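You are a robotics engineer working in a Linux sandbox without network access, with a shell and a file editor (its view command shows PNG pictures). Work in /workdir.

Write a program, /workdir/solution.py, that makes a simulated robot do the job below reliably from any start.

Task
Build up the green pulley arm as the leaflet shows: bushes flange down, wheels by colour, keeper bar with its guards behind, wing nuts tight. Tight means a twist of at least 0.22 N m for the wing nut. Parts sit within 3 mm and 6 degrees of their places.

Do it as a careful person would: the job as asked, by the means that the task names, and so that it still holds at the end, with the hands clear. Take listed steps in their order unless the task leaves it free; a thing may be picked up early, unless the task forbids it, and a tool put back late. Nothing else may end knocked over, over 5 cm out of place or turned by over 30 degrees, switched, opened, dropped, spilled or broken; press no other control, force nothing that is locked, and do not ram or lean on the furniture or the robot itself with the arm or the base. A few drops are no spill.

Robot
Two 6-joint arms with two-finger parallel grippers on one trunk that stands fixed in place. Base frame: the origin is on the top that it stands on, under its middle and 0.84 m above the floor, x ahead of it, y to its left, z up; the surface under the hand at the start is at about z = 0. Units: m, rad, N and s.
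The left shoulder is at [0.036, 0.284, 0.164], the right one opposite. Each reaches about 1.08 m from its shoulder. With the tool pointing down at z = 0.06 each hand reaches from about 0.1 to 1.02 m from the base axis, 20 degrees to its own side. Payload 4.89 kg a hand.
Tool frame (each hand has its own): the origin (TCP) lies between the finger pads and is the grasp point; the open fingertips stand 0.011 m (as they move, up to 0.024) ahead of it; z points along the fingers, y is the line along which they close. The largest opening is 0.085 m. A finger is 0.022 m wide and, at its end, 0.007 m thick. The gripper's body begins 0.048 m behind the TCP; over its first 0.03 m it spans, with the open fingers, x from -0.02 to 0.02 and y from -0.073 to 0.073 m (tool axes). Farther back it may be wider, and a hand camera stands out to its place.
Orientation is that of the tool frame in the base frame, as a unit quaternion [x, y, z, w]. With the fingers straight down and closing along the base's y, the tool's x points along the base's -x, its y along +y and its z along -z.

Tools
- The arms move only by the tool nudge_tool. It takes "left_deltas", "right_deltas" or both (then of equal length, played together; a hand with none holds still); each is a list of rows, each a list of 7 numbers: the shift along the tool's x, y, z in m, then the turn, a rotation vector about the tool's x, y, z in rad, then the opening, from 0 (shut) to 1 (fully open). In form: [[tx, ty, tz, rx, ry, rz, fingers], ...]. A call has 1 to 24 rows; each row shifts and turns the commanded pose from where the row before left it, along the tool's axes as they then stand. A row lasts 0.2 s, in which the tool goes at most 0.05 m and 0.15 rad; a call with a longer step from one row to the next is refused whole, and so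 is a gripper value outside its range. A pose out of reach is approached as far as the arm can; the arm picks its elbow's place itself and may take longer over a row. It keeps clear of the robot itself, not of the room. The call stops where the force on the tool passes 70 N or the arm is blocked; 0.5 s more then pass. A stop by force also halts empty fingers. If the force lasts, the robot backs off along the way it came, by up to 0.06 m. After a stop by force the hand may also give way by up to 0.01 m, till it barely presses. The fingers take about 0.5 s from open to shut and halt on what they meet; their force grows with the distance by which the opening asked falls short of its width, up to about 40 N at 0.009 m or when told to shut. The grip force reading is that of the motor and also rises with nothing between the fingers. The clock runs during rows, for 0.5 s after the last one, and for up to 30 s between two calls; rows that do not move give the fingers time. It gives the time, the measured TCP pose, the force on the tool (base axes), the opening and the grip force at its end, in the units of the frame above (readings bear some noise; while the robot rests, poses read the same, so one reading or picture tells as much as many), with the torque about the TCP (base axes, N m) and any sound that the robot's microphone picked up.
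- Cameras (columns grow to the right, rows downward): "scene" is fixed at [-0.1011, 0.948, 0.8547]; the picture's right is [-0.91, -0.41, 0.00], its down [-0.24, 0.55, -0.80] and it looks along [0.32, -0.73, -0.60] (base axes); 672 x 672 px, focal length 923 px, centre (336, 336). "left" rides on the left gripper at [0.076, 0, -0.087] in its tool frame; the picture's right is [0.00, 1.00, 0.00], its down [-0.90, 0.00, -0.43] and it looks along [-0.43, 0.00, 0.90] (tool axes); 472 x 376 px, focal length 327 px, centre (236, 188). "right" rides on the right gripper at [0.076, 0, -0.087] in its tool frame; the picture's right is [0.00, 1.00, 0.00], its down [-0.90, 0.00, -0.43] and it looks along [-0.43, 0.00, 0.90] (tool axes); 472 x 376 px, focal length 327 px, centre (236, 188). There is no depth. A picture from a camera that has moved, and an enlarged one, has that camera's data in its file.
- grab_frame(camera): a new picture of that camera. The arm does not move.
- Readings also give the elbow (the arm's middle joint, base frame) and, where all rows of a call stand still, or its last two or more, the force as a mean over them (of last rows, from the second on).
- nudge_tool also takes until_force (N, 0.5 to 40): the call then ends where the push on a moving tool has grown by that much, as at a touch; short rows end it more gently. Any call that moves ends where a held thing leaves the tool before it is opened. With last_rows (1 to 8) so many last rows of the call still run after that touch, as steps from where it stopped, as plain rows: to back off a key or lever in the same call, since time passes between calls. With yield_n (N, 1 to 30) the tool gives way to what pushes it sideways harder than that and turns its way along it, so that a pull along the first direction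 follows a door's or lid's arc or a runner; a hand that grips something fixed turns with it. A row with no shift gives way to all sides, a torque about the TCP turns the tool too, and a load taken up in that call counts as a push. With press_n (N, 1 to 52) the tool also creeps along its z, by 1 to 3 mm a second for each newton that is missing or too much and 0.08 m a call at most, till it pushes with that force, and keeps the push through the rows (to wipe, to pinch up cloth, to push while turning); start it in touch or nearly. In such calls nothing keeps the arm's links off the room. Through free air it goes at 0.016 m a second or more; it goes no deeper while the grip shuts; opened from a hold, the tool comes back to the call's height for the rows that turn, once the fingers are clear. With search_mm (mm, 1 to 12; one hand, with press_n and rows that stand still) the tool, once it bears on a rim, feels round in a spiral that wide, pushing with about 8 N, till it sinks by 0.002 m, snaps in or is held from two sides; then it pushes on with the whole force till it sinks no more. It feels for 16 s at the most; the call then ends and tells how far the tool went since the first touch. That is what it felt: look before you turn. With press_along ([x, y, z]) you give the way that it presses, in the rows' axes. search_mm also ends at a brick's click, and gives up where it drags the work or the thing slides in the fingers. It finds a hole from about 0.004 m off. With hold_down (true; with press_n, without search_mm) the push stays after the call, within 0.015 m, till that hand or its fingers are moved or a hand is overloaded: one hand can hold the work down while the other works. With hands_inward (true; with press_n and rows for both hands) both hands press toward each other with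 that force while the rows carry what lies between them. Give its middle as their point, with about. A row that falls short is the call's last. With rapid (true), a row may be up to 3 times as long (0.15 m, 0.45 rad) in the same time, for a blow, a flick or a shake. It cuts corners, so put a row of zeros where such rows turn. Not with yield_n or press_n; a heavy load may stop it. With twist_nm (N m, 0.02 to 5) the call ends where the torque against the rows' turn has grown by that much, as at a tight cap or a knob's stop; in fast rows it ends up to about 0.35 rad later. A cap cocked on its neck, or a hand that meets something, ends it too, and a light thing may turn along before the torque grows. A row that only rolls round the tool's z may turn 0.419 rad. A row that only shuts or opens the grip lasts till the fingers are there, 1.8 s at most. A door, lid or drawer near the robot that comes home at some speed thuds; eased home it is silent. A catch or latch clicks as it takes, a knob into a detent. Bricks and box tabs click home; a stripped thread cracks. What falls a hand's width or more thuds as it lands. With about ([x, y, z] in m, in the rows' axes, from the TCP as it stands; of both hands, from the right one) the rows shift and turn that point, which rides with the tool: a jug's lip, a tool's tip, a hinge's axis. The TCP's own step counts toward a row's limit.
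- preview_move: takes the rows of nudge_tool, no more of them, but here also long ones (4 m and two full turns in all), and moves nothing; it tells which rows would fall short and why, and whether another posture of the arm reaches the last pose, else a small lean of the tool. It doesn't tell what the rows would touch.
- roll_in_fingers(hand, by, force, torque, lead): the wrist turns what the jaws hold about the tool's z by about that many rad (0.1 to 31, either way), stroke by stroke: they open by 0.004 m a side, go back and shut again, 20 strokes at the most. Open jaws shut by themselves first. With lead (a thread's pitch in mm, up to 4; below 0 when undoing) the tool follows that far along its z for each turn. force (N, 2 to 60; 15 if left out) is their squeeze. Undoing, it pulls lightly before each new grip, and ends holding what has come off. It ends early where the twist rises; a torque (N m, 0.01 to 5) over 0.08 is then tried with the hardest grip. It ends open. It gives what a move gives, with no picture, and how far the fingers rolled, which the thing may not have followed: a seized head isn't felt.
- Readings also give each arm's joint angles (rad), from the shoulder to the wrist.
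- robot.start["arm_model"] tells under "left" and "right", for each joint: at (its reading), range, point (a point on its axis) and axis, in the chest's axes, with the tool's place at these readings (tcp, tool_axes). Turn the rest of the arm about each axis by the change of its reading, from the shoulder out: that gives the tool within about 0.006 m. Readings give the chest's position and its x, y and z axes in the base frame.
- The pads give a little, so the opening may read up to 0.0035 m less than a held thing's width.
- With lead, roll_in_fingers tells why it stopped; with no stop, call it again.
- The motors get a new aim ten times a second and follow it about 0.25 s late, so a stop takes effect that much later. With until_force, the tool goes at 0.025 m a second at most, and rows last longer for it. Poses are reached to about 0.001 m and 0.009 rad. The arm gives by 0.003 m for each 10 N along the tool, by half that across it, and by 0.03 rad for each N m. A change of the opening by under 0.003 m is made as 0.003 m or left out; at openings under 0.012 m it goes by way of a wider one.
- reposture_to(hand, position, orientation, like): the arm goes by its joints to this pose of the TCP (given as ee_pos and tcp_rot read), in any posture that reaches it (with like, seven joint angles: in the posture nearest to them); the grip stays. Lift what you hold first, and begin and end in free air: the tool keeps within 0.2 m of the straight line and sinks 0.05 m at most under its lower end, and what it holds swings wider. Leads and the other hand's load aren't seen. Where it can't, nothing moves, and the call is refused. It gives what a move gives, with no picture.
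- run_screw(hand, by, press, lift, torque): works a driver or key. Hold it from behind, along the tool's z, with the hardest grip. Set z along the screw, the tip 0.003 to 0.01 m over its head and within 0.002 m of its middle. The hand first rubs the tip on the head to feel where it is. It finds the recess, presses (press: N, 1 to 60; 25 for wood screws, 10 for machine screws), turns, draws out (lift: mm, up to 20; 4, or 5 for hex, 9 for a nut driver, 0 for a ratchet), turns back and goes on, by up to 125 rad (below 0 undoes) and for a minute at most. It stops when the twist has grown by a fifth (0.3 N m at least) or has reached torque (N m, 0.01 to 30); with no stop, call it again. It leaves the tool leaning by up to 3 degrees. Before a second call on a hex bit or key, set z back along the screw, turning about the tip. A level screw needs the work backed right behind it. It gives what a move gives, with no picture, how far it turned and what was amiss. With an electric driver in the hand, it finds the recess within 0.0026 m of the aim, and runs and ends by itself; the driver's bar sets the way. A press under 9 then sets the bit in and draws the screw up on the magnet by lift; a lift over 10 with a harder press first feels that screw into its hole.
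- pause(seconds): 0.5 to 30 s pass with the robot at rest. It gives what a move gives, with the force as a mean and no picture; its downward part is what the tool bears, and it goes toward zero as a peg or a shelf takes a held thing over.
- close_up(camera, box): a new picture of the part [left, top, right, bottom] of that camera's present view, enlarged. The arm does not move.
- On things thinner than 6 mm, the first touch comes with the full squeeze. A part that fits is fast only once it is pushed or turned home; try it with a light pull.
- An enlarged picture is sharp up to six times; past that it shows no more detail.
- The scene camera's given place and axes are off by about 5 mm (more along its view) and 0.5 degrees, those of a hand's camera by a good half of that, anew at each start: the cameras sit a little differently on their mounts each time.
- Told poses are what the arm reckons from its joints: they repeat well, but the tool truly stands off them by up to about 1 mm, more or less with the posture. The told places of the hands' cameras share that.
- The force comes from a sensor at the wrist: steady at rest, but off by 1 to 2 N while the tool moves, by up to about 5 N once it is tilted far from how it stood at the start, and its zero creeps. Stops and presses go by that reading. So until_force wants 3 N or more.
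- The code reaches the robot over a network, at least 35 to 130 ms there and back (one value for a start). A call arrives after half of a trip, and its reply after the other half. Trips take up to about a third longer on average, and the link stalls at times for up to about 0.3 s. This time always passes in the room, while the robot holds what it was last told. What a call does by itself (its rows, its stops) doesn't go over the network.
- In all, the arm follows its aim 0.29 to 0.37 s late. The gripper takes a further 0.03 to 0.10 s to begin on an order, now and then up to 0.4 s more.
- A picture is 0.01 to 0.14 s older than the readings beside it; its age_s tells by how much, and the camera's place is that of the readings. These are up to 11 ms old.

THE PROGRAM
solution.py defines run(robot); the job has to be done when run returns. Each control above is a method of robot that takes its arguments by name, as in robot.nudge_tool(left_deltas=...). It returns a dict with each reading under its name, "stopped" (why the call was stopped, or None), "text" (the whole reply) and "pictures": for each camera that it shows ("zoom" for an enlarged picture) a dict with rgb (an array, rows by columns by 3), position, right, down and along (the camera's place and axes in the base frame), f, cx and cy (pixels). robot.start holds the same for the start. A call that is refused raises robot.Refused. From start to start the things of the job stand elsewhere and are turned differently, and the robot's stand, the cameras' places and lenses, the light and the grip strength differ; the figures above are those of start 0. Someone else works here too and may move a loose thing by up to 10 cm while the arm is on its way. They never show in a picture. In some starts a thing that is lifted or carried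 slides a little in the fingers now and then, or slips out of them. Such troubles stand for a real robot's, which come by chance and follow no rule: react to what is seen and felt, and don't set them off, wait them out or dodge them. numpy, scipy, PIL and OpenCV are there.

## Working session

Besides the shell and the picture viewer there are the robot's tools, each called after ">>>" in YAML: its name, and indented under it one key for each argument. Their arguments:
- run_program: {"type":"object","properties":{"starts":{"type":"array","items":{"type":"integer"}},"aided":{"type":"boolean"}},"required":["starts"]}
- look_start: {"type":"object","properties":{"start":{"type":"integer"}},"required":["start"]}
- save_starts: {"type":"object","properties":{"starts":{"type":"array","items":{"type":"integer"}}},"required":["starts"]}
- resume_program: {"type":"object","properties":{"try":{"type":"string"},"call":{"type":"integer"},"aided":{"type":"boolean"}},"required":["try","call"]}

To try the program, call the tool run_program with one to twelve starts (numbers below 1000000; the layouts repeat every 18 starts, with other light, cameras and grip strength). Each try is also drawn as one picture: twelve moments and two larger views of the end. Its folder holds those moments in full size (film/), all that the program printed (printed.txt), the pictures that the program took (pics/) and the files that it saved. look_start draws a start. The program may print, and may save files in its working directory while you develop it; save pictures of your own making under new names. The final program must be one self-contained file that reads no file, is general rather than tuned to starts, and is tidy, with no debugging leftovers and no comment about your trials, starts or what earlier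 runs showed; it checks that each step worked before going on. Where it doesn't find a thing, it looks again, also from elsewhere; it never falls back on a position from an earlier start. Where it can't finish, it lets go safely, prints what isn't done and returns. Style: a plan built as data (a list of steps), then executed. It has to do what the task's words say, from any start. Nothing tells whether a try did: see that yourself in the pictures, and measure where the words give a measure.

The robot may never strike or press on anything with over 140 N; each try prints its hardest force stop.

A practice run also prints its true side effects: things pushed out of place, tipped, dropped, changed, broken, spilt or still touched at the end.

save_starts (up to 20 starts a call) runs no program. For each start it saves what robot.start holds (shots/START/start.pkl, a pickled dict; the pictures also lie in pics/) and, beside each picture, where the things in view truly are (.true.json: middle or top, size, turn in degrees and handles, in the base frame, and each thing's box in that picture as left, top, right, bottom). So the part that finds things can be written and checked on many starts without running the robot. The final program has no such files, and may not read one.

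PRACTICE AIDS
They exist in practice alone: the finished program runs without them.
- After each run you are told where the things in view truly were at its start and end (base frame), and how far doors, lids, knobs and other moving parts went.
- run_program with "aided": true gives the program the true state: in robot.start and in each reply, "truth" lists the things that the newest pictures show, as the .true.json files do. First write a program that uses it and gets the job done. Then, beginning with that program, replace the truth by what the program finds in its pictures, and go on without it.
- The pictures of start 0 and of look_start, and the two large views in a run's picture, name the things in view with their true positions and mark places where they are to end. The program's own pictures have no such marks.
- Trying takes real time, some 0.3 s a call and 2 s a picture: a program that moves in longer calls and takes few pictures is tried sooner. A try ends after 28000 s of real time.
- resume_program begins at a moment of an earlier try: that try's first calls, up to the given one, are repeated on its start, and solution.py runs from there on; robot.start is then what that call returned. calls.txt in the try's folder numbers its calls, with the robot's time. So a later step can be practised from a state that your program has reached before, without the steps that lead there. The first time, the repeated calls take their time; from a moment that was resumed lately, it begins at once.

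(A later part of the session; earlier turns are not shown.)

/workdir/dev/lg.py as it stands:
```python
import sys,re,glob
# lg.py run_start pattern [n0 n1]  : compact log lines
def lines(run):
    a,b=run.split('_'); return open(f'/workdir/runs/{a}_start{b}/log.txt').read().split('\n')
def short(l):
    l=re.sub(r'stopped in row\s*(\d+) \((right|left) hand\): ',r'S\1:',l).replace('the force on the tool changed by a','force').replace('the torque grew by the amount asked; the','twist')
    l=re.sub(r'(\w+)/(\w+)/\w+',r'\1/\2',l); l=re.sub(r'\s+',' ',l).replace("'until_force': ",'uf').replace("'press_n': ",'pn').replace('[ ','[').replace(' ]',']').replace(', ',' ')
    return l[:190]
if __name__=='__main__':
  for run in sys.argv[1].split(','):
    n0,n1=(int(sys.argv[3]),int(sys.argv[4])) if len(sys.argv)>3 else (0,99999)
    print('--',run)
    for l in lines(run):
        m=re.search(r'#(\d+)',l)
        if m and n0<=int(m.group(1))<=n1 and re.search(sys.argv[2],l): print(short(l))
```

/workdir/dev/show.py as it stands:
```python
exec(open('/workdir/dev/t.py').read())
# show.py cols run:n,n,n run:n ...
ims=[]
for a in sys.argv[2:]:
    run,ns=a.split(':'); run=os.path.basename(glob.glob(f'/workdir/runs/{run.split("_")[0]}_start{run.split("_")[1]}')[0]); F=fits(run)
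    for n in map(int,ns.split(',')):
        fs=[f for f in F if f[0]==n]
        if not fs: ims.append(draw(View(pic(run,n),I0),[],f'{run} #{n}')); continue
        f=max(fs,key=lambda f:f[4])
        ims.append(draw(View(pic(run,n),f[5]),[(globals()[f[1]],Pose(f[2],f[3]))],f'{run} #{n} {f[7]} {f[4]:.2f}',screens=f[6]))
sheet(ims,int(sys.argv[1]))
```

>>> run_program:
  starts: [56,57,59,60,61,63,64,66,67,69,70,71]
  aided: true

```text
start 56: the program ran to its end; ended at 1029 s after 684 calls; force stops 0; side effects: none; picture: runs/021_start56/film.png
truly, at the start (base frame, m): green pulley arm middle [0.232, 0.055, 0.043], turned -90.0 degrees; brass bush middle [0.348, 0.29, 0.015], turned -90.0 degrees; red pulley wheel middle [0.43, -0.091, 0.012], turned -90.0 degrees; brass bush middle [0.348, 0.24, 0.015], turned -90.0 degrees; yellow pulley wheel middle [0.43, 0.283, 0.012], turned -90.0 degrees; brass bush middle [0.433, 0.14, 0.015], turned -90.0 degrees; white pulley wheel middle [0.43, -0.173, 0.012], turned -90.0 degrees; brass bush middle [0.433, 0.085, 0.015], turned -90.0 degrees; blue pulley wheel middle [0.43, 0.201, 0.012], turned -90.0 degrees; black keeper bar middle [0.356, 0.055, 0.018], turned -90.0 degrees; wing nut middle [0.433, 0.025, 0.015], turned 180.0 degrees; wing nut middle [0.433, -0.033, 0.015], turned 180.0 degrees; wing nut middle [0.348, -0.123, 0.015], turned 180.0 degrees; wing nut middle [0.346, -0.197, 0.013], turned 29.0 degrees; stud press lever middle [0.456, 0.46, 0.322], turned to -0.0 degrees (shut 0.0, open 38.0); spray bottle trigger middle [0.65, 0.233, 0.225], turned to -0.0 degrees (shut 0.0, open 20.0)
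truly, at the end (base frame, m): green pulley arm middle [0.228, 0.056, 0.043], turned -90.0 degrees; red pulley wheel middle [0.228, 0.144, 0.035], turned -123.0 degrees; yellow pulley wheel middle [0.228, 0.063, 0.035], turned -60.0 degrees; white pulley wheel middle [0.228, -0.017, 0.035], turned -61.0 degrees; blue pulley wheel middle [0.228, -0.097, 0.035], turned -90.0 degrees; black keeper bar middle [0.239, 0.024, 0.043], turned -90.0 degrees; wing nut middle [0.228, 0.143, 0.064], turned -118.0 degrees; wing nut middle [0.228, -0.017, 0.064], turned -143.0 degrees; wing nut middle [0.228, 0.063, 0.064], turned -146.0 degrees; wing nut middle [0.227, -0.097, 0.064], turned 31.0 degrees; pulley arm leaflet middle [0.606, -0.025, 0.133], turned -90.0 degrees; long beige tray middle [0.388, 0.056, 0.011], turned -90.0 degrees; bag sealer arm middle [0.48, -0.408, 0.159], turned to -0.0 degrees (shut 0.0, open 24.0); hand wash bottle middle [0.621, -0.297, 0.094], turned 100.0 degrees
truly, parts that move: stud press lever turns from 0 (shut) to 38 (open) degrees: -0 at the start, -0 to -0 on the way, -0 at the end; spray bottle trigger turns from 0 (shut) to 20 (open) degrees: -0 at the start, -0 to -0 on the way, -0 at the end; bag sealer arm turns from 0 (shut) to 24 (open) degrees: -0 at the start, -0 to -0 on the way, -0 at the end
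[837s #576] screw the wing nut tight on stud 4: the fingers did not close across the fallen wing nut
[1029s #684] The pulley arm is built up.
time 1028.7 cpu 23

start 57: the program ran to its end; ended at 941 s after 634 calls; force stops 0; side effects: none; picture: runs/021_start57/film.png
truly, at the start (base frame, m): green pulley arm middle [0.232, 0.055, 0.043], turned -90.0 degrees; brass bush middle [0.348, 0.29, 0.015], turned -90.0 degrees; red pulley wheel middle [0.43, -0.091, 0.012], turned -90.0 degrees; brass bush middle [0.348, 0.24, 0.015], turned -90.0 degrees; yellow pulley wheel middle [0.43, 0.283, 0.012], turned -90.0 degrees; brass bush middle [0.433, 0.14, 0.015], turned -90.0 degrees; white pulley wheel middle [0.43, -0.173, 0.012], turned -90.0 degrees; brass bush middle [0.433, 0.085, 0.015], turned -90.0 degrees; blue pulley wheel middle [0.43, 0.201, 0.012], turned -90.0 degrees; black keeper bar middle [0.356, 0.055, 0.018], turned -90.0 degrees; wing nut middle [0.433, 0.025, 0.015], turned 180.0 degrees; wing nut middle [0.433, -0.033, 0.015], turned 180.0 degrees; wing nut middle [0.348, -0.123, 0.015], turned 180.0 degrees; wing nut middle [0.348, -0.181, 0.015], turned 180.0 degrees; spray bottle trigger middle [0.65, 0.233, 0.225], turned to -0.0 degrees (shut 0.0, open 20.0); stud press lever middle [0.456, 0.46, 0.322], turned to -0.0 degrees (shut 0.0, open 38.0)
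truly, at the end (base frame, m): green pulley arm middle [0.231, 0.058, 0.043], turned -91.0 degrees; red pulley wheel middle [0.232, 0.145, 0.035], turned -121.0 degrees; yellow pulley wheel middle [0.231, 0.065, 0.035], turned -121.0 degrees; brass bush middle [0.23, -0.015, 0.035], turned -149.0 degrees; white pulley wheel middle [0.23, -0.015, 0.035], turned -61.0 degrees; brass bush middle [0.23, 0.065, 0.035], turned -120.0 degrees; blue pulley wheel middle [0.229, -0.094, 0.035], turned -91.0 degrees; black keeper bar middle [0.241, 0.025, 0.043], turned -91.0 degrees; wing nut middle [0.231, 0.145, 0.064], turned -128.0 degrees; wing nut middle [0.229, -0.095, 0.064], turned -158.0 degrees; wing nut middle [0.231, 0.065, 0.064], turned -141.0 degrees; wing nut middle [0.23, -0.015, 0.064], turned -126.0 degrees; pulley arm leaflet middle [0.605, -0.028, 0.133], turned -90.0 degrees; lid middle [0.63, -0.295, 0.18], turned 94.0 degrees; long beige tray middle [0.388, 0.055, 0.011], turned -90.0 degrees; bag sealer arm middle [0.48, -0.408, 0.159], turned to -0.0 degrees (shut 0.0, open 24.0)
truly, parts that move: spray bottle trigger turns from 0 (shut) to 20 (open) degrees: -0 at the start, -0 to -0 on the way, -0 at the end; stud press lever turns from 0 (shut) to 38 (open) degrees: -0 at the start, -0 to -0 on the way, -0 at the end; bag sealer arm turns from 0 (shut) to 24 (open) degrees: -0 at the start, -0 to -0 on the way, -0 at the end
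[941s #634] The pulley arm is built up.
time 941.4 cpu 16

start 59: the program ran to its end; ended at 997 s after 619 calls; force stops 0; side effects: none; picture: runs/021_start59/film.png
truly, at the start (base frame, m): green pulley arm middle [0.232, 0.005, 0.043], turned -90.0 degrees; brass bush middle [0.348, 0.24, 0.015], turned -90.0 degrees; red pulley wheel middle [0.43, -0.141, 0.012], turned -90.0 degrees; brass bush middle [0.348, 0.19, 0.015], turned -90.0 degrees; yellow pulley wheel middle [0.43, 0.233, 0.012], turned -90.0 degrees; brass bush middle [0.433, 0.09, 0.015], turned -90.0 degrees; white pulley wheel middle [0.43, -0.223, 0.012], turned -90.0 degrees; brass bush middle [0.433, 0.035, 0.015], turned -90.0 degrees; blue pulley wheel middle [0.43, 0.151, 0.012], turned -90.0 degrees; black keeper bar middle [0.356, 0.005, 0.018], turned -90.0 degrees; wing nut middle [0.433, -0.025, 0.015], turned 180.0 degrees; wing nut middle [0.433, -0.083, 0.015], turned 180.0 degrees; wing nut middle [0.348, -0.173, 0.015], turned 180.0 degrees; wing nut middle [0.348, -0.231, 0.015], turned 180.0 degrees; spray bottle trigger middle [0.65, 0.183, 0.225], turned to -0.0 degrees (shut 0.0, open 20.0); lid middle [0.596, -0.343, 0.18], turned 97.0 degrees
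truly, at the end (base frame, m): green pulley arm middle [0.229, 0.008, 0.043], turned -90.0 degrees; red pulley wheel middle [0.229, 0.095, 0.035], turned -120.0 degrees; yellow pulley wheel middle [0.229, 0.016, 0.035], turned -59.0 degrees; brass bush middle [0.229, -0.065, 0.035], turned -89.0 degrees; white pulley wheel middle [0.229, -0.064, 0.035], turned -59.0 degrees; brass bush middle [0.229, 0.016, 0.035], turned -90.0 degrees; blue pulley wheel middle [0.23, -0.144, 0.035], turned -90.0 degrees; black keeper bar middle [0.24, -0.024, 0.043], turned -90.0 degrees; wing nut middle [0.229, 0.096, 0.064], turned -114.0 degrees; wing nut middle [0.229, -0.144, 0.064], turned -176.0 degrees; wing nut middle [0.229, 0.016, 0.064], turned -120.0 degrees; wing nut middle [0.229, -0.064, 0.064], turned -133.0 degrees; long beige tray middle [0.388, 0.005, 0.011], turned -90.0 degrees; pulley arm leaflet middle [0.605, -0.078, 0.133], turned -90.0 degrees; bag sealer arm middle [0.48, -0.458, 0.159], turned to -0.0 degrees (shut 0.0, open 24.0); spray bottle trigger middle [0.65, 0.183, 0.225], turned to -0.0 degrees (shut 0.0, open 20.0)
truly, parts that move: spray bottle trigger turns from 0 (shut) to 20 (open) degrees: -0 at the start, -0 to -0 on the way, -0 at the end; bag sealer arm turns from 0 (shut) to 24 (open) degrees: -0 at the start, -0 to -0 on the way, -0 at the end
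[997s #619] The pulley arm is built up.
time 996.6 cpu 16

start 60: the program ran to its end; ended at 934 s after 612 calls; force stops 0; side effects: none; picture: runs/021_start60/film.png
truly, at the start (base frame, m): green pulley arm middle [0.232, 0.005, 0.043], turned -90.0 degrees; brass bush middle [0.348, 0.24, 0.015], turned -90.0 degrees; red pulley wheel middle [0.43, -0.141, 0.012], turned -90.0 degrees; brass bush middle [0.348, 0.19, 0.015], turned -90.0 degrees; yellow pulley wheel middle [0.43, 0.233, 0.012], turned -90.0 degrees; brass bush middle [0.433, 0.09, 0.015], turned -90.0 degrees; white pulley wheel middle [0.416, -0.222, 0.012], turned -168.0 degrees; brass bush middle [0.433, 0.035, 0.015], turned -90.0 degrees; blue pulley wheel middle [0.43, 0.151, 0.012], turned -90.0 degrees; black keeper bar middle [0.356, 0.005, 0.018], turned -90.0 degrees; wing nut middle [0.433, -0.025, 0.015], turned 180.0 degrees; wing nut middle [0.433, -0.083, 0.015], turned -180.0 degrees; wing nut middle [0.348, -0.173, 0.015], turned 180.0 degrees; wing nut middle [0.348, -0.231, 0.015], turned 180.0 degrees; spray bottle trigger middle [0.65, 0.183, 0.225], turned to -0.0 degrees (shut 0.0, open 20.0); spray bottle middle [0.65, 0.22, 0.135], turned 90.0 degrees
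truly, at the end (base frame, m): green pulley arm middle [0.231, 0.007, 0.043], turned -90.0 degrees; red pulley wheel middle [0.232, 0.096, 0.035], turned -123.0 degrees; yellow pulley wheel middle [0.231, 0.015, 0.035], turned -121.0 degrees; white pulley wheel middle [0.231, -0.065, 0.035], turned 146.0 degrees; blue pulley wheel middle [0.23, -0.145, 0.035], turned -90.0 degrees; black keeper bar middle [0.242, -0.024, 0.043], turned -90.0 degrees; wing nut middle [0.232, 0.095, 0.064], turned -114.0 degrees; wing nut middle [0.23, -0.145, 0.064], turned -142.0 degrees; wing nut middle [0.231, 0.015, 0.064], turned -115.0 degrees; wing nut middle [0.23, -0.065, 0.064], turned -124.0 degrees; long beige tray middle [0.388, 0.005, 0.011], turned -90.0 degrees; pulley arm leaflet middle [0.605, -0.078, 0.133], turned -90.0 degrees; bag sealer arm middle [0.48, -0.458, 0.159], turned to -0.0 degrees (shut 0.0, open 24.0); spray bottle trigger middle [0.65, 0.183, 0.225], turned to -0.0 degrees (shut 0.0, open 20.0)
truly, parts that move: spray bottle trigger turns from 0 (shut) to 20 (open) degrees: -0 at the start, -0 to -0 on the way, -0 at the end; bag sealer arm turns from 0 (shut) to 24 (open) degrees: -0 at the start, -0 to -0 on the way, -0 at the end
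[934s #612] The pulley arm is built up.
time 934.4 cpu 19

start 61: the program ran to its end; ended at 968 s after 632 calls; force stops 0; side effects: none; picture: runs/021_start61/film.png
truly, at the start (base frame, m): green pulley arm middle [0.232, 0.005, 0.043], turned -90.0 degrees; brass bush middle [0.348, 0.24, 0.015], turned -90.0 degrees; red pulley wheel middle [0.43, -0.141, 0.012], turned -90.0 degrees; brass bush middle [0.348, 0.19, 0.015], turned -90.0 degrees; yellow pulley wheel middle [0.43, 0.233, 0.012], turned -90.0 degrees; brass bush middle [0.433, 0.09, 0.015], turned -90.0 degrees; white pulley wheel middle [0.43, -0.223, 0.012], turned -90.0 degrees; brass bush middle [0.433, 0.035, 0.015], turned -90.0 degrees; blue pulley wheel middle [0.43, 0.151, 0.012], turned -90.0 degrees; black keeper bar middle [0.356, 0.005, 0.018], turned -90.0 degrees; wing nut middle [0.433, -0.025, 0.015], turned 180.0 degrees; wing nut middle [0.433, -0.083, 0.015], turned 180.0 degrees; wing nut middle [0.349, -0.186, 0.012], turned 85.0 degrees; wing nut middle [0.348, -0.231, 0.015], turned 180.0 degrees; spray bottle trigger middle [0.65, 0.183, 0.225], turned to -0.0 degrees (shut 0.0, open 20.0); lid middle [0.617, -0.343, 0.18], turned 110.0 degrees
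truly, at the end (base frame, m): green pulley arm middle [0.228, 0.008, 0.043], turned -91.0 degrees; red pulley wheel middle [0.229, 0.096, 0.035], turned -120.0 degrees; yellow pulley wheel middle [0.229, 0.016, 0.036], turned -59.0 degrees; brass bush middle [0.228, -0.065, 0.035], turned -148.0 degrees; white pulley wheel middle [0.228, -0.065, 0.035], turned -59.0 degrees; brass bush middle [0.228, 0.016, 0.035], turned -105.0 degrees; blue pulley wheel middle [0.227, -0.144, 0.035], turned -89.0 degrees; black keeper bar middle [0.239, -0.025, 0.043], turned -91.0 degrees; wing nut middle [0.229, 0.095, 0.064], turned -99.0 degrees; wing nut middle [0.228, 0.015, 0.064], turned -97.0 degrees; wing nut middle [0.228, -0.065, 0.064], turned 37.0 degrees; wing nut middle [0.227, -0.145, 0.064], turned -163.0 degrees; long beige tray middle [0.388, 0.005, 0.011], turned -90.0 degrees; pulley arm leaflet middle [0.605, -0.078, 0.133], turned -90.0 degrees; lid middle [0.617, -0.343, 0.18], turned 110.0 degrees; bag sealer arm middle [0.48, -0.458, 0.159], turned to -0.0 degrees (shut 0.0, open 24.0)
truly, parts that move: spray bottle trigger turns from 0 (shut) to 20 (open) degrees: -0 at the start, -0 to -0 on the way, -0 at the end; bag sealer arm turns from 0 (shut) to 24 (open) degrees: -0 at the start, -0 to -0 on the way, -0 at the end
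[968s #632] The pulley arm is built up.
time 967.5 cpu 21

start 63: the program ran to its end; ended at 1005 s after 668 calls; force stops 0; side effects: none; picture: runs/021_start63/film.png
truly, at the start (base frame, m): green pulley arm middle [0.232, 0.056, 0.043], turned -90.0 degrees; brass bush middle [0.348, 0.29, 0.015], turned -90.0 degrees; red pulley wheel middle [0.43, -0.091, 0.012], turned -90.0 degrees; brass bush middle [0.348, 0.24, 0.015], turned -90.0 degrees; yellow pulley wheel middle [0.43, 0.283, 0.012], turned -90.0 degrees; brass bush middle [0.433, 0.14, 0.015], turned -90.0 degrees; white pulley wheel middle [0.43, -0.173, 0.012], turned -90.0 degrees; brass bush middle [0.433, 0.085, 0.015], turned -90.0 degrees; blue pulley wheel middle [0.43, 0.201, 0.012], turned -90.0 degrees; black keeper bar middle [0.356, 0.055, 0.018], turned -90.0 degrees; wing nut middle [0.433, 0.025, 0.015], turned -180.0 degrees; wing nut middle [0.433, -0.033, 0.015], turned -180.0 degrees; wing nut middle [0.354, -0.142, 0.013], turned -159.0 degrees; wing nut middle [0.348, -0.181, 0.015], turned -180.0 degrees; lid middle [0.694, -0.295, 0.17], turned 86.0 degrees; lid middle [0.604, -0.296, 0.18], turned 92.0 degrees
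truly, at the end (base frame, m): green pulley arm middle [0.23, 0.053, 0.043], turned -91.0 degrees; red pulley wheel middle [0.231, 0.14, 0.035], turned -116.0 degrees; yellow pulley wheel middle [0.23, 0.06, 0.035], turned -61.0 degrees; brass bush middle [0.228, -0.019, 0.035], turned -151.0 degrees; white pulley wheel middle [0.229, -0.019, 0.035], turned -66.0 degrees; brass bush middle [0.23, 0.06, 0.035], turned -121.0 degrees; blue pulley wheel middle [0.228, -0.099, 0.035], turned -92.0 degrees; black keeper bar middle [0.24, 0.02, 0.043], turned -91.0 degrees; wing nut middle [0.231, 0.14, 0.064], turned -87.0 degrees; wing nut middle [0.23, 0.06, 0.064], turned -90.0 degrees; wing nut middle [0.229, -0.02, 0.064], turned 30.0 degrees; wing nut middle [0.228, -0.1, 0.064], turned 150.0 degrees; lid middle [0.604, -0.296, 0.18], turned 92.0 degrees; pulley arm leaflet middle [0.605, -0.028, 0.133], turned -90.0 degrees; long beige tray middle [0.388, 0.055, 0.011], turned -90.0 degrees; bag sealer arm middle [0.48, -0.407, 0.159], turned to -0.0 degrees (shut 0.0, open 24.0)
truly, parts that move: spray bottle trigger turns from 0 (shut) to 20 (open) degrees: -0 at the start, -0 to -0 on the way, -0 at the end; bag sealer arm turns from 0 (shut) to 24 (open) degrees: -0 at the start, -0 to -0 on the way, -0 at the end
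[1005s #668] The pulley arm is built up.
time 1004.6 cpu 21

start 64: the program ran to its end; ended at 927 s after 603 calls; force stops 0; side effects: none; picture: runs/021_start64/film.png
truly, at the start (base frame, m): green pulley arm middle [0.232, 0.005, 0.043], turned -90.0 degrees; brass bush middle [0.348, 0.24, 0.015], turned -90.0 degrees; red pulley wheel middle [0.43, -0.141, 0.012], turned -90.0 degrees; brass bush middle [0.348, 0.19, 0.015], turned -90.0 degrees; yellow pulley wheel middle [0.43, 0.233, 0.012], turned -90.0 degrees; brass bush middle [0.433, 0.09, 0.015], turned -90.0 degrees; white pulley wheel middle [0.43, -0.223, 0.012], turned -90.0 degrees; brass bush middle [0.433, 0.035, 0.015], turned -90.0 degrees; blue pulley wheel middle [0.43, 0.151, 0.012], turned -90.0 degrees; black keeper bar middle [0.356, 0.005, 0.018], turned -90.0 degrees; wing nut middle [0.433, -0.025, 0.015], turned 180.0 degrees; wing nut middle [0.433, -0.083, 0.015], turned 180.0 degrees; wing nut middle [0.348, -0.173, 0.015], turned 180.0 degrees; wing nut middle [0.348, -0.231, 0.015], turned 180.0 degrees; spray bottle trigger middle [0.65, 0.183, 0.225], turned to -0.0 degrees (shut 0.0, open 20.0); lid middle [0.597, -0.345, 0.18], turned 103.0 degrees
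truly, at the end (base frame, m): green pulley arm middle [0.23, 0.002, 0.043], turned -91.0 degrees; red pulley wheel middle [0.231, 0.09, 0.035], turned -121.0 degrees; yellow pulley wheel middle [0.23, 0.009, 0.035], turned -122.0 degrees; brass bush middle [0.229, -0.07, 0.035], turned -151.0 degrees; white pulley wheel middle [0.229, -0.07, 0.035], turned -63.0 degrees; brass bush middle [0.23, 0.009, 0.035], turned -121.0 degrees; blue pulley wheel middle [0.228, -0.15, 0.035], turned -91.0 degrees; black keeper bar middle [0.24, -0.031, 0.043], turned -91.0 degrees; wing nut middle [0.231, 0.09, 0.064], turned -102.0 degrees; wing nut middle [0.227, -0.15, 0.064], turned -156.0 degrees; wing nut middle [0.23, 0.01, 0.064], turned -105.0 degrees; wing nut middle [0.229, -0.07, 0.064], turned -129.0 degrees; long beige tray middle [0.388, 0.005, 0.011], turned -90.0 degrees; pulley arm leaflet middle [0.605, -0.078, 0.133], turned -90.0 degrees; lid middle [0.597, -0.345, 0.18], turned 103.0 degrees; bag sealer arm middle [0.48, -0.458, 0.159], turned to -0.0 degrees (shut 0.0, open 24.0)
truly, parts that move: spray bottle trigger turns from 0 (shut) to 20 (open) degrees: -0 at the start, -0 to -0 on the way, -0 at the end; bag sealer arm turns from 0 (shut) to 24 (open) degrees: -0 at the start, -0 to -0 on the way, -0 at the end
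[927s #603] The pulley arm is built up.
time 927.2 cpu 16

start 66: the program ran to its end; ended at 1012 s after 643 calls; force stops 0; side effects: none; picture: runs/021_start66/film.png
truly, at the start (base frame, m): green pulley arm middle [0.232, -0.045, 0.043], turned -90.0 degrees; brass bush middle [0.348, 0.19, 0.015], turned -90.0 degrees; red pulley wheel middle [0.43, -0.191, 0.012], turned -90.0 degrees; brass bush middle [0.348, 0.14, 0.015], turned -90.0 degrees; yellow pulley wheel middle [0.43, 0.183, 0.012], turned -90.0 degrees; brass bush middle [0.433, 0.04, 0.015], turned -90.0 degrees; white pulley wheel middle [0.43, -0.273, 0.012], turned -90.0 degrees; brass bush middle [0.433, -0.015, 0.015], turned -90.0 degrees; blue pulley wheel middle [0.43, 0.101, 0.012], turned -90.0 degrees; black keeper bar middle [0.356, -0.045, 0.018], turned -90.0 degrees; wing nut middle [0.433, -0.075, 0.015], turned 180.0 degrees; wing nut middle [0.433, -0.133, 0.015], turned 180.0 degrees; wing nut middle [0.361, -0.213, 0.013], turned 174.0 degrees; wing nut middle [0.348, -0.281, 0.015], turned 180.0 degrees; spray bottle trigger middle [0.65, 0.133, 0.225], turned to -0.0 degrees (shut 0.0, open 20.0); lid middle [0.614, -0.401, 0.18], turned 103.0 degrees
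truly, at the end (base frame, m): green pulley arm middle [0.229, -0.043, 0.043], turned -90.0 degrees; red pulley wheel middle [0.23, 0.045, 0.035], turned -121.0 degrees; yellow pulley wheel middle [0.229, -0.034, 0.035], turned -120.0 degrees; white pulley wheel middle [0.229, -0.116, 0.035], turned -60.0 degrees; blue pulley wheel middle [0.228, -0.195, 0.035], turned -91.0 degrees; black keeper bar middle [0.24, -0.075, 0.043], turned -90.0 degrees; wing nut middle [0.23, 0.045, 0.064], turned -119.0 degrees; wing nut middle [0.229, -0.115, 0.064], turned -154.0 degrees; wing nut middle [0.229, -0.035, 0.064], turned 59.0 degrees; wing nut middle [0.228, -0.195, 0.064], turned -166.0 degrees; long beige tray middle [0.388, -0.045, 0.011], turned -90.0 degrees; pulley arm leaflet middle [0.605, -0.128, 0.133], turned -90.0 degrees; spray bottle trigger middle [0.65, 0.133, 0.225], turned to -0.0 degrees (shut 0.0, open 20.0)
truly, parts that move: spray bottle trigger turns from 0 (shut) to 20 (open) degrees: -0 at the start, -0 to -0 on the way, -0 at the end; bag sealer arm turns from 0 (shut) to 24 (open) degrees: -0 at the start, -0 to -0 on the way, -0 at the end; stud press lever turns from 0 (shut) to 38 (open) degrees: -0 at the start, -0 to -0 on the way, -0 at the end
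[1012s #643] The pulley arm is built up.
time 1011.9 cpu 24

start 67: the program ran to its end; ended at 369 s after 296 calls; force stops 0; side effects: none; picture: runs/021_start67/film.png
truly, at the start (base frame, m): green pulley arm middle [0.182, 0.006, 0.043], turned -90.0 degrees; brass bush middle [0.298, 0.24, 0.015], turned -90.0 degrees; red pulley wheel middle [0.38, -0.141, 0.012], turned -90.0 degrees; brass bush middle [0.298, 0.19, 0.015], turned -90.0 degrees; yellow pulley wheel middle [0.38, 0.233, 0.012], turned -90.0 degrees; brass bush middle [0.383, 0.09, 0.015], turned -90.0 degrees; white pulley wheel middle [0.385, -0.242, 0.012], turned 73.0 degrees; brass bush middle [0.383, 0.035, 0.015], turned -90.0 degrees; blue pulley wheel middle [0.38, 0.151, 0.012], turned -90.0 degrees; black keeper bar middle [0.306, 0.005, 0.018], turned -90.0 degrees; wing nut middle [0.383, -0.025, 0.015], turned -180.0 degrees; wing nut middle [0.383, -0.083, 0.015], turned -180.0 degrees; wing nut middle [0.298, -0.173, 0.015], turned -180.0 degrees; wing nut middle [0.298, -0.231, 0.015], turned -180.0 degrees; lid middle [0.655, -0.343, 0.17], turned 107.0 degrees; spray bottle trigger middle [0.6, 0.184, 0.225], turned to -0.0 degrees (shut 0.0, open 20.0)
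truly, at the end (base frame, m): green pulley arm middle [0.182, 0.006, 0.043], turned -90.0 degrees; brass bush middle [0.181, -0.147, 0.035], turned -61.0 degrees; red pulley wheel middle [0.182, 0.094, 0.035], turned -127.0 degrees; brass bush middle [0.182, 0.093, 0.035], turned -44.0 degrees; yellow pulley wheel middle [0.182, 0.013, 0.035], turned -60.0 degrees; brass bush middle [0.181, -0.067, 0.035], turned -90.0 degrees; white pulley wheel middle [0.385, -0.242, 0.012], turned 73.0 degrees; brass bush middle [0.181, 0.013, 0.035], turned -90.0 degrees; blue pulley wheel middle [0.38, 0.151, 0.012], turned -90.0 degrees; black keeper bar middle [0.306, 0.005, 0.018], turned -90.0 degrees; wing nut middle [0.383, -0.025, 0.015], turned -180.0 degrees; wing nut middle [0.383, -0.083, 0.015], turned -180.0 degrees; wing nut middle [0.298, -0.173, 0.015], turned -180.0 degrees; wing nut middle [0.298, -0.231, 0.015], turned -180.0 degrees; pulley arm leaflet middle [0.555, -0.078, 0.133], turned -90.0 degrees; lid middle [0.556, -0.343, 0.18], turned 95.0 degrees
truly, parts that move: spray bottle trigger turns from 0 (shut) to 20 (open) degrees: -0 at the start, -0 to -0 on the way, -0 at the end; stud press lever turns from 0 (shut) to 38 (open) degrees: -0 at the start, -0 to -0 on the way, -0 at the end
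[277s #224] fit the wheel on stud 3: the fingers met something on their way down to the wheel
[295s #238] fit the wheel on stud 3: the fingers met something on their way down to the wheel
[312s #252] fit the wheel on stud 3: the fingers met something on their way down to the wheel
[330s #266] fit the wheel on stud 3: the fingers met something on their way down to the wheel
[346s #280] fit the wheel on stud 3: the fingers met something on their way down to the wheel
[364s #294] fit the wheel on stud 3: the fingers met something on their way down to the wheel
[369s #296] Not done: fit the wheel on stud 3; fit the wheel on stud 4; fit the keeper bar; screw the wing nut tight on stud 1; screw the wing nut tight on stud 2; screw the wing nut tight on stud 3; screw the wing nut tight on stud 4; take the hand away
time 368.7 cpu 9

start 69: the program ran to its end; ended at 962 s after 624 calls; force stops 0; side effects: none; picture: runs/021_start69/film.png
truly, at the start (base frame, m): green pulley arm middle [0.182, 0.005, 0.043], turned -90.0 degrees; brass bush middle [0.298, 0.24, 0.015], turned -90.0 degrees; red pulley wheel middle [0.38, -0.141, 0.012], turned -90.0 degrees; brass bush middle [0.298, 0.19, 0.015], turned -90.0 degrees; yellow pulley wheel middle [0.38, 0.233, 0.012], turned -90.0 degrees; brass bush middle [0.383, 0.09, 0.015], turned -90.0 degrees; white pulley wheel middle [0.38, -0.223, 0.012], turned -90.0 degrees; brass bush middle [0.383, 0.035, 0.015], turned -90.0 degrees; blue pulley wheel middle [0.38, 0.151, 0.012], turned -90.0 degrees; black keeper bar middle [0.306, 0.005, 0.018], turned -90.0 degrees; wing nut middle [0.383, -0.025, 0.015], turned 180.0 degrees; wing nut middle [0.383, -0.083, 0.015], turned 180.0 degrees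; wing nut middle [0.298, -0.173, 0.015], turned 180.0 degrees; wing nut middle [0.298, -0.231, 0.015], turned 180.0 degrees; spray bottle trigger middle [0.6, 0.183, 0.225], turned to -0.0 degrees (shut 0.0, open 20.0); lid middle [0.574, -0.351, 0.18], turned 105.0 degrees
truly, at the end (base frame, m): green pulley arm middle [0.179, 0.007, 0.043], turned -90.0 degrees; red pulley wheel middle [0.179, 0.095, 0.035], turned -120.0 degrees; yellow pulley wheel middle [0.18, 0.014, 0.035], turned -120.0 degrees; white pulley wheel middle [0.179, -0.065, 0.035], turned -121.0 degrees; blue pulley wheel middle [0.179, -0.144, 0.035], turned -93.0 degrees; black keeper bar middle [0.19, -0.025, 0.043], turned -90.0 degrees; wing nut middle [0.179, 0.095, 0.064], turned -136.0 degrees; wing nut middle [0.179, -0.145, 0.064], turned -133.0 degrees; wing nut middle [0.179, 0.015, 0.064], turned -121.0 degrees; wing nut middle [0.179, -0.065, 0.064], turned -130.0 degrees; pulley arm leaflet middle [0.555, -0.078, 0.133], turned -90.0 degrees; long beige tray middle [0.338, 0.005, 0.011], turned -90.0 degrees; lid middle [0.574, -0.351, 0.18], turned 105.0 degrees; spray bottle trigger middle [0.6, 0.183, 0.225], turned to -0.0 degrees (shut 0.0, open 20.0); bag sealer arm middle [0.43, -0.458, 0.159], turned to -0.0 degrees (shut 0.0, open 24.0); hand wash bottle middle [0.574, -0.351, 0.094], turned 105.0 degrees
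truly, parts that move: spray bottle trigger turns from 0 (shut) to 20 (open) degrees: -0 at the start, -0 to -0 on the way, -0 at the end; stud press lever turns from 0 (shut) to 38 (open) degrees: -0 at the start, -0 to -0 on the way, -0 at the end; bag sealer arm turns from 0 (shut) to 24 (open) degrees: -0 at the start, -0 to -0 on the way, -0 at the end
[962s #624] The pulley arm is built up.
time 961.8 cpu 18

start 70: the program ran to its end; ended at 998 s after 631 calls; force stops 0; side effects: none; picture: runs/021_start70/film.png
truly, at the start (base frame, m): green pulley arm middle [0.232, 0.006, 0.043], turned -90.0 degrees; brass bush middle [0.348, 0.24, 0.015], turned -90.0 degrees; red pulley wheel middle [0.43, -0.141, 0.012], turned -90.0 degrees; brass bush middle [0.348, 0.19, 0.015], turned -90.0 degrees; yellow pulley wheel middle [0.43, 0.233, 0.012], turned -90.0 degrees; brass bush middle [0.433, 0.09, 0.015], turned -90.0 degrees; white pulley wheel middle [0.419, -0.23, 0.012], turned -47.0 degrees; brass bush middle [0.433, 0.035, 0.015], turned -90.0 degrees; blue pulley wheel middle [0.43, 0.151, 0.012], turned -90.0 degrees; black keeper bar middle [0.356, 0.005, 0.018], turned -90.0 degrees; wing nut middle [0.433, -0.025, 0.015], turned -180.0 degrees; wing nut middle [0.433, -0.083, 0.015], turned -180.0 degrees; wing nut middle [0.348, -0.173, 0.015], turned -180.0 degrees; wing nut middle [0.348, -0.231, 0.015], turned -180.0 degrees; lid middle [0.639, -0.344, 0.18], turned 92.0 degrees; lid middle [0.719, -0.362, 0.17], turned 82.0 degrees
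truly, at the end (base frame, m): green pulley arm middle [0.228, 0.006, 0.043], turned -90.0 degrees; red pulley wheel middle [0.228, 0.093, 0.035], turned -120.0 degrees; yellow pulley wheel middle [0.228, 0.013, 0.035], turned -121.0 degrees; brass bush middle [0.228, -0.067, 0.035], turned -150.0 degrees; white pulley wheel middle [0.228, -0.067, 0.035], turned -107.0 degrees; brass bush middle [0.228, 0.013, 0.035], turned -121.0 degrees; blue pulley wheel middle [0.228, -0.147, 0.035], turned -92.0 degrees; black keeper bar middle [0.239, -0.027, 0.043], turned -90.0 degrees; wing nut middle [0.228, 0.093, 0.064], turned -120.0 degrees; wing nut middle [0.228, -0.147, 0.064], turned -138.0 degrees; wing nut middle [0.228, 0.013, 0.064], turned -121.0 degrees; wing nut middle [0.228, -0.067, 0.064], turned -150.0 degrees; long beige tray middle [0.388, 0.005, 0.011], turned -90.0 degrees; pulley arm leaflet middle [0.605, -0.078, 0.133], turned -90.0 degrees; lid middle [0.639, -0.344, 0.18], turned 92.0 degrees; bag sealer arm middle [0.48, -0.457, 0.159], turned to -0.0 degrees (shut 0.0, open 24.0)
truly, parts that move: stud press lever turns from 0 (shut) to 38 (open) degrees: -0 at the start, -0 to -0 on the way, -0 at the end; spray bottle trigger turns from 0 (shut) to 20 (open) degrees: -0 at the start, -0 to -0 on the way, -0 at the end; bag sealer arm turns from 0 (shut) to 24 (open) degrees: -0 at the start, -0 to -0 on the way, -0 at the end
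[998s #631] The pulley arm is built up.
time 998.2 cpu 17

start 71: the program ran to its end; ended at 956 s after 618 calls; force stops 0; side effects: none; picture: runs/021_start71/film.png
truly, at the start (base frame, m): green pulley arm middle [0.232, 0.006, 0.043], turned -90.0 degrees; brass bush middle [0.348, 0.24, 0.015], turned -90.0 degrees; red pulley wheel middle [0.43, -0.141, 0.012], turned -90.0 degrees; brass bush middle [0.348, 0.19, 0.015], turned -90.0 degrees; yellow pulley wheel middle [0.43, 0.233, 0.012], turned -90.0 degrees; brass bush middle [0.433, 0.09, 0.015], turned -90.0 degrees; white pulley wheel middle [0.43, -0.223, 0.012], turned -90.0 degrees; brass bush middle [0.433, 0.035, 0.015], turned -90.0 degrees; blue pulley wheel middle [0.43, 0.151, 0.012], turned -90.0 degrees; black keeper bar middle [0.356, 0.005, 0.018], turned -90.0 degrees; wing nut middle [0.433, -0.025, 0.015], turned -180.0 degrees; wing nut middle [0.433, -0.083, 0.015], turned -180.0 degrees; wing nut middle [0.348, -0.173, 0.015], turned -180.0 degrees; wing nut middle [0.348, -0.231, 0.015], turned -180.0 degrees; lid middle [0.624, -0.346, 0.18], turned 108.0 degrees; spray bottle trigger middle [0.65, 0.184, 0.225], turned to -0.0 degrees (shut 0.0, open 20.0)
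truly, at the end (base frame, m): green pulley arm middle [0.228, 0.003, 0.043], turned -90.0 degrees; red pulley wheel middle [0.228, 0.091, 0.035], turned -121.0 degrees; yellow pulley wheel middle [0.228, 0.011, 0.035], turned -120.0 degrees; brass bush middle [0.227, -0.07, 0.035], turned -91.0 degrees; white pulley wheel middle [0.228, -0.069, 0.035], turned -60.0 degrees; brass bush middle [0.228, 0.01, 0.035], turned -90.0 degrees; blue pulley wheel middle [0.227, -0.149, 0.035], turned -90.0 degrees; black keeper bar middle [0.239, -0.029, 0.043], turned -90.0 degrees; wing nut middle [0.228, 0.091, 0.064], turned -123.0 degrees; wing nut middle [0.227, -0.149, 0.064], turned -177.0 degrees; wing nut middle [0.228, 0.011, 0.064], turned -119.0 degrees; wing nut middle [0.227, -0.069, 0.064], turned -132.0 degrees; long beige tray middle [0.388, 0.005, 0.011], turned -90.0 degrees; pulley arm leaflet middle [0.605, -0.078, 0.133], turned -90.0 degrees; lid middle [0.624, -0.346, 0.18], turned 108.0 degrees; bag sealer arm middle [0.48, -0.457, 0.159], turned to -0.0 degrees (shut 0.0, open 24.0)
truly, parts that move: spray bottle trigger turns from 0 (shut) to 20 (open) degrees: -0 at the start, -0 to -0 on the way, -0 at the end; stud press lever turns from 0 (shut) to 38 (open) degrees: -0 at the start, -0 to -0 on the way, -0 at the end; bag sealer arm turns from 0 (shut) to 24 (open) degrees: -0 at the start, -0 to -0 on the way, -0 at the end
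[956s #618] The pulley arm is built up.
time 955.6 cpu 16
```

```bash
cd /workdir && python3 dev/lg.py 021_67 'YAW|feel|FIT (take|recognise/find)' 214 296 | cut -c1-150; python3 dev/lg.py 021_56 'stand_up|descend|FIT recognise/find|caught' 560 600 | cut -c1-150; python3 dev/show.py 4 021_67:219,222 021_56:568,580
```

```text
-- 021_67
 271.6 #219 FIT recognise/find_part WHEEL 0.82 [384.9 -241.3 4.1] tilt 0.0 hd 0.2
 271.6 #219 YAW 0
 274.0 #222 FIT take/fetch WHEEL 0.73 [384.8 -241.2 3.8] tilt 0.0 hd 0.3
 277.3 #224 feel/take {uf5} p [384.8 -241.3 32.7] ln [-0.6 -0.3] yw -0.3 j 0.15 F [-0.2 1.0 1.2] Tz -0.02 w 68.9 S7:forces much as 
 287.2 #233 FIT recognise/find_part WHEEL 0.84 [384.9 -241.2 4.1] tilt 0.0 hd 0.3
 287.2 #233 YAW 60
 291.2 #236 FIT take/fetch WHEEL 0.80 [384.8 -241.1 3.5] tilt 0.0 hd 0.5
 294.6 #238 feel/take {uf5} p [385.7 -241. 30.4] ln [0.2 -0.4] yw 59.9 j -0.91 F [-1.0 0.6 2.0] Tz -0.01 w 68.4 S7:forces much as 
 305.1 #247 FIT recognise/find_part WHEEL 0.85 [384.9 -241.4 4.1] tilt 0.0 hd -0.2
 305.1 #247 YAW -60
 309.1 #250 FIT take/fetch WHEEL 0.79 [385. -241.1 3.8] tilt 0.0 hd -0.2
 312.5 #252 feel/take {uf5} p [386. -240.5 30.4] ln [0.3 -0.] yw -60.1 j 1.18 F [-0.6 -0.2 2.7] Tz -0.02 w 68.4 S7:forces much as 
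 323.0 #261 FIT recognise/find_part WHEEL 0.84 [384.9 -241.3 4.1] tilt 0.0 hd 1.9
 323.0 #261 YAW 30
 326.3 #264 FIT take/fetch WHEEL 0.76 [384.8 -241.2 3.7] tilt 0.0 hd 1.3
 329.6 #266 feel/take {uf5} p [385.1 -241.1 31.6] ln [-0.2 -0.1] yw 30.0 j -0.39 F [-0.1 0.1 0.6] Tz -0.01 w 68.4 S7:forces much as 
 339.5 #275 FIT recognise/find_part WHEEL 0.82 [385. -241.3 4.1] tilt 0.0 hd -0.3
 339.5 #275 YAW -30
 342.7 #278 FIT take/fetch WHEEL 0.69 [385.1 -241.2 3.8] tilt 0.0 hd -0.6
 346.1 #280 feel/take {uf5} p [385.6 -241.6 30.8] ln [-0.3 0.3] yw -29.8 j 0.66 F [0.2 -0.2 2.3] Tz -0.01 w 68.4 S7:forces much as 
 356.0 #289 FIT recognise/find_part WHEEL 0.83 [384.7 -241.5 4.2] tilt 0.0 hd 0.1
 356.0 #289 YAW -90
 360.8 #292 FIT take/fetch WHEEL 0.81 [385.2 -241.5 3.8] tilt 0.0 hd 0.5
 364.2 #294 feel/take {uf5} p [385.4 -241.4 30.5] ln [0.2 -0.2] yw -90.1 j 1.70 F [-1.1 -0.3 2.0] Tz -0.02 w 68.4 S7:forces much as 
-- 021_56
 819.4 #566 FIT recognise/find_part NUT 0.23 [337.3 -195.4 1.9] tilt 0.0 hd 71.0
 819.4 #566 FIT recognise/find_part NUT 0.87 [338.7 -188.5 7.2] tilt 88.2 hd 28.8
 825.3 #567 move/travel p [347.4 -205.1 125.] ln [1.7 -6.5] yw 118.4 j -1.81 F [0.5 -0.3 -0.3] Tz 0.01 w 45.1 
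 826.4 #568 move/descend p [345. -204.8 60.1] ln [1.5 -6.9] yw 118.4 j -1.80 F [0.0 0.1 -0.1] Tz 0.01 w 45.1 
 827.5 #569 move/align p [345.7 -205.1 56.7] ln [1.5 -6.9] yw 118.4 j -1.80 F [0.7 0.0 0.2] Tz 0.01 w 45.1 
 828.6 #570 move/align p [344.9 -204.9 54.7] ln [1.5 -6.9] yw 118.4 j -1.80 F [0.5 0.1 0.2] Tz 0.0 w 45.1 
 829.7 #571 move/align p [345.1 -203.9 51.8] ln [2. -7.2] yw 118.9 j -1.81 F [0.3 -0.2 0.5] Tz 0.01 w 45.1 
 830.8 #572 move/align p [346. -205.3 51.6] ln [1.7 -6.5] yw 118.4 j -1.80 F [-0.3 0.0 0.2] Tz 0.01 w 45.1 
 831.9 #573 move/align p [344.8 -205.1 51.8] ln [1.5 -6.9] yw 118.4 j -1.80 F [0.7 0.1 0.4] Tz 0.0 w 45.1 
 835.1 #574 feel/stand_up {uf4} p [344.8 -205.6 38.8] ln [1.4 -6.8] yw 118.4 j -1.80 F [0.2 0.0 1.5] Tz 0.01 w 45.1 S13:forces much as
 836.0 #575 move/stand_up p [344.8 -205.8 39.6] ln [1.5 -6.9] yw 118.4 j -1.80 F [0.5 0.0 0.3] Tz 0.01 w 45.1 
 837.3 #576 set_jaws/stand_up p [344.9 -205.7 39.6] ln [1.5 -6.9] yw 118.4 j -1.80 F [0.4 0.0 0.1] Tz 0.0 w 0.0 
 846.1 #582 FIT recognise/find_part NUT 0.22 [342.8 -221. 1.9] tilt 0.0 hd 0.1
 846.1 #582 FIT recognise/find_part NUT 0.25 [329.2 -187.3 11.3] tilt 90.8 hd 39.9
 856.3 #588 FIT recognise/find_part NUT 0.18 [323.7 -159.7 2.9] tilt 0.0 hd 89.5
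 856.3 #588 FIT recognise/find_part NUT 0.73 [337.9 -172.3 10.] tilt 91.9 hd -88.7
 859.1 #589 move/travel p [320. -172.9 125.5] ln [-9. -2.3] yw 1.7 j 0.46 F [0.7 0.3 -0.9] Tz -0.03 w 44.8 
 860.2 #590 move/descend p [319.4 -170.2 61.2] ln [-9.5 -2.] yw 1.7 j 0.47 F [0.0 -0.2 -0.3] Tz 0.0 w 44.8 
 861.3 #591 move/align p [319.4 -170.4 57.8] ln [-9.4 -2.1] yw 1.7 j 0.47 F [0.4 0.0 -0.8] Tz -0.01 w 44.8 
 862.4 #592 move/align p [319.5 -170.2 56.] ln [-8.8 -2.4] yw 2.3 j 0.46 F [0.5 0.2 -0.6] Tz 0.0 w 44.8 
 863.5 #593 move/align p [319.6 -170.3 53.7] ln [-9.4 -2.1] yw 1.7 j 0.47 F [0.7 0.2 -0.5] Tz -0.03 w 44.8 
 867.7 #594 feel/stand_up {uf4} p [319.9 -170.3 30.2] ln [-9.3 -2.] yw 1.7 j 0.47 F [0.3 0.2 0.3] Tz -0.03 w 44.8 S18:forces much as
 868.6 #595 move/stand_up p [320. -170.3 31.1] ln [-9.4 -2.1] yw 1.7 j 0.47 F [0.2 -0.1 -0.7] Tz -0.02 w 44.8 
 869.7 #596 set_jaws/stand_up p [320. -170.3 31.4] ln [-9.4 -2.1] yw 1.7 j 0.47 F [-0.5 -0.6 -0.3] Tz 0.0 w 38.7 
 871.8 #597 shift/caught p [319.6 -170.9 36.5] ln [-9.4 -2.1] yw 1.7 j 0.47 F [-0.2 0.2 -1.4] Tz -0.02 w 38.7 
 872.9 #598 move/stand_up p [319.8 -171. 56.6] ln [-9.4 -2.1] yw 1.7 j 0.47 F [0.2 0.2 -1.1] Tz -0.02 w 38.7 
 877.5 #600 move/travel p [432.6 86. 124.7] ln [-0.2 -0.2] yw 89.7 j -0.84 F [-0.4 0.2 0.2] Tz 0.02 w 38.4 Traceback (most recent call last):
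  File "/workdir/dev/show.py", line 8, in <module>
    if not fs: ims.append(draw(View(pic(run,n),I0),[],f'{run} #{n}')); continue
                                    ~~~^^^^^^^
  File "<string>", line 27, in pic
ValueError: 568 is not in list
```

```bash
cd /workdir && python3 dev/show.py 4 021_67:219,222 021_56:566,588; python3 dev/lg.py 021_70,021_60,021_69 'feel/take' | awk 'NR%14==8 || NR%14==7' | cut -c1-130
```

```text
 243.8 #183 feel/take {uf5} p [429. 233.4 24.4] ln [-0.2 -0.1] yw 30.3 j 0.35 F [-0.5 -0.3 0.6] Tz 0.02 w 67.9 
 298.6 #224 feel/take {uf5} p [419. -229.4 25.5] ln [-0.1 0.1] yw 59.8 j -0.89 F [-0.5 -0.3 0.1] Tz 0.01 w 67.9 
 234.6 #183 feel/take {uf5} p [430.3 233.1 24.5] ln [0. -0.] yw 30.2 j 0.35 F [0.8 0.2 0.0] Tz 0.02 w 68.0 
 290.7 #226 feel/take {uf5} p [416.2 -221.9 25.8] ln [-0. 0.1] yw 45.0 j -0.61 F [0.7 0.2 0.0] Tz 0.01 w 68.0 
 237.4 #183 feel/take {uf5} p [379.9 232.6 24.9] ln [0.1 0.1] yw 29.9 j 0.41 F [0.5 -0.9 0.6] Tz 0.01 w 68.6 
 293.0 #225 feel/take {uf5} p [380.1 -222.5 25.9] ln [0.1 0.1] yw 29.9 j -0.34 F [0.3 -0.2 -0.1] Tz 0.02 w 68.3 
```

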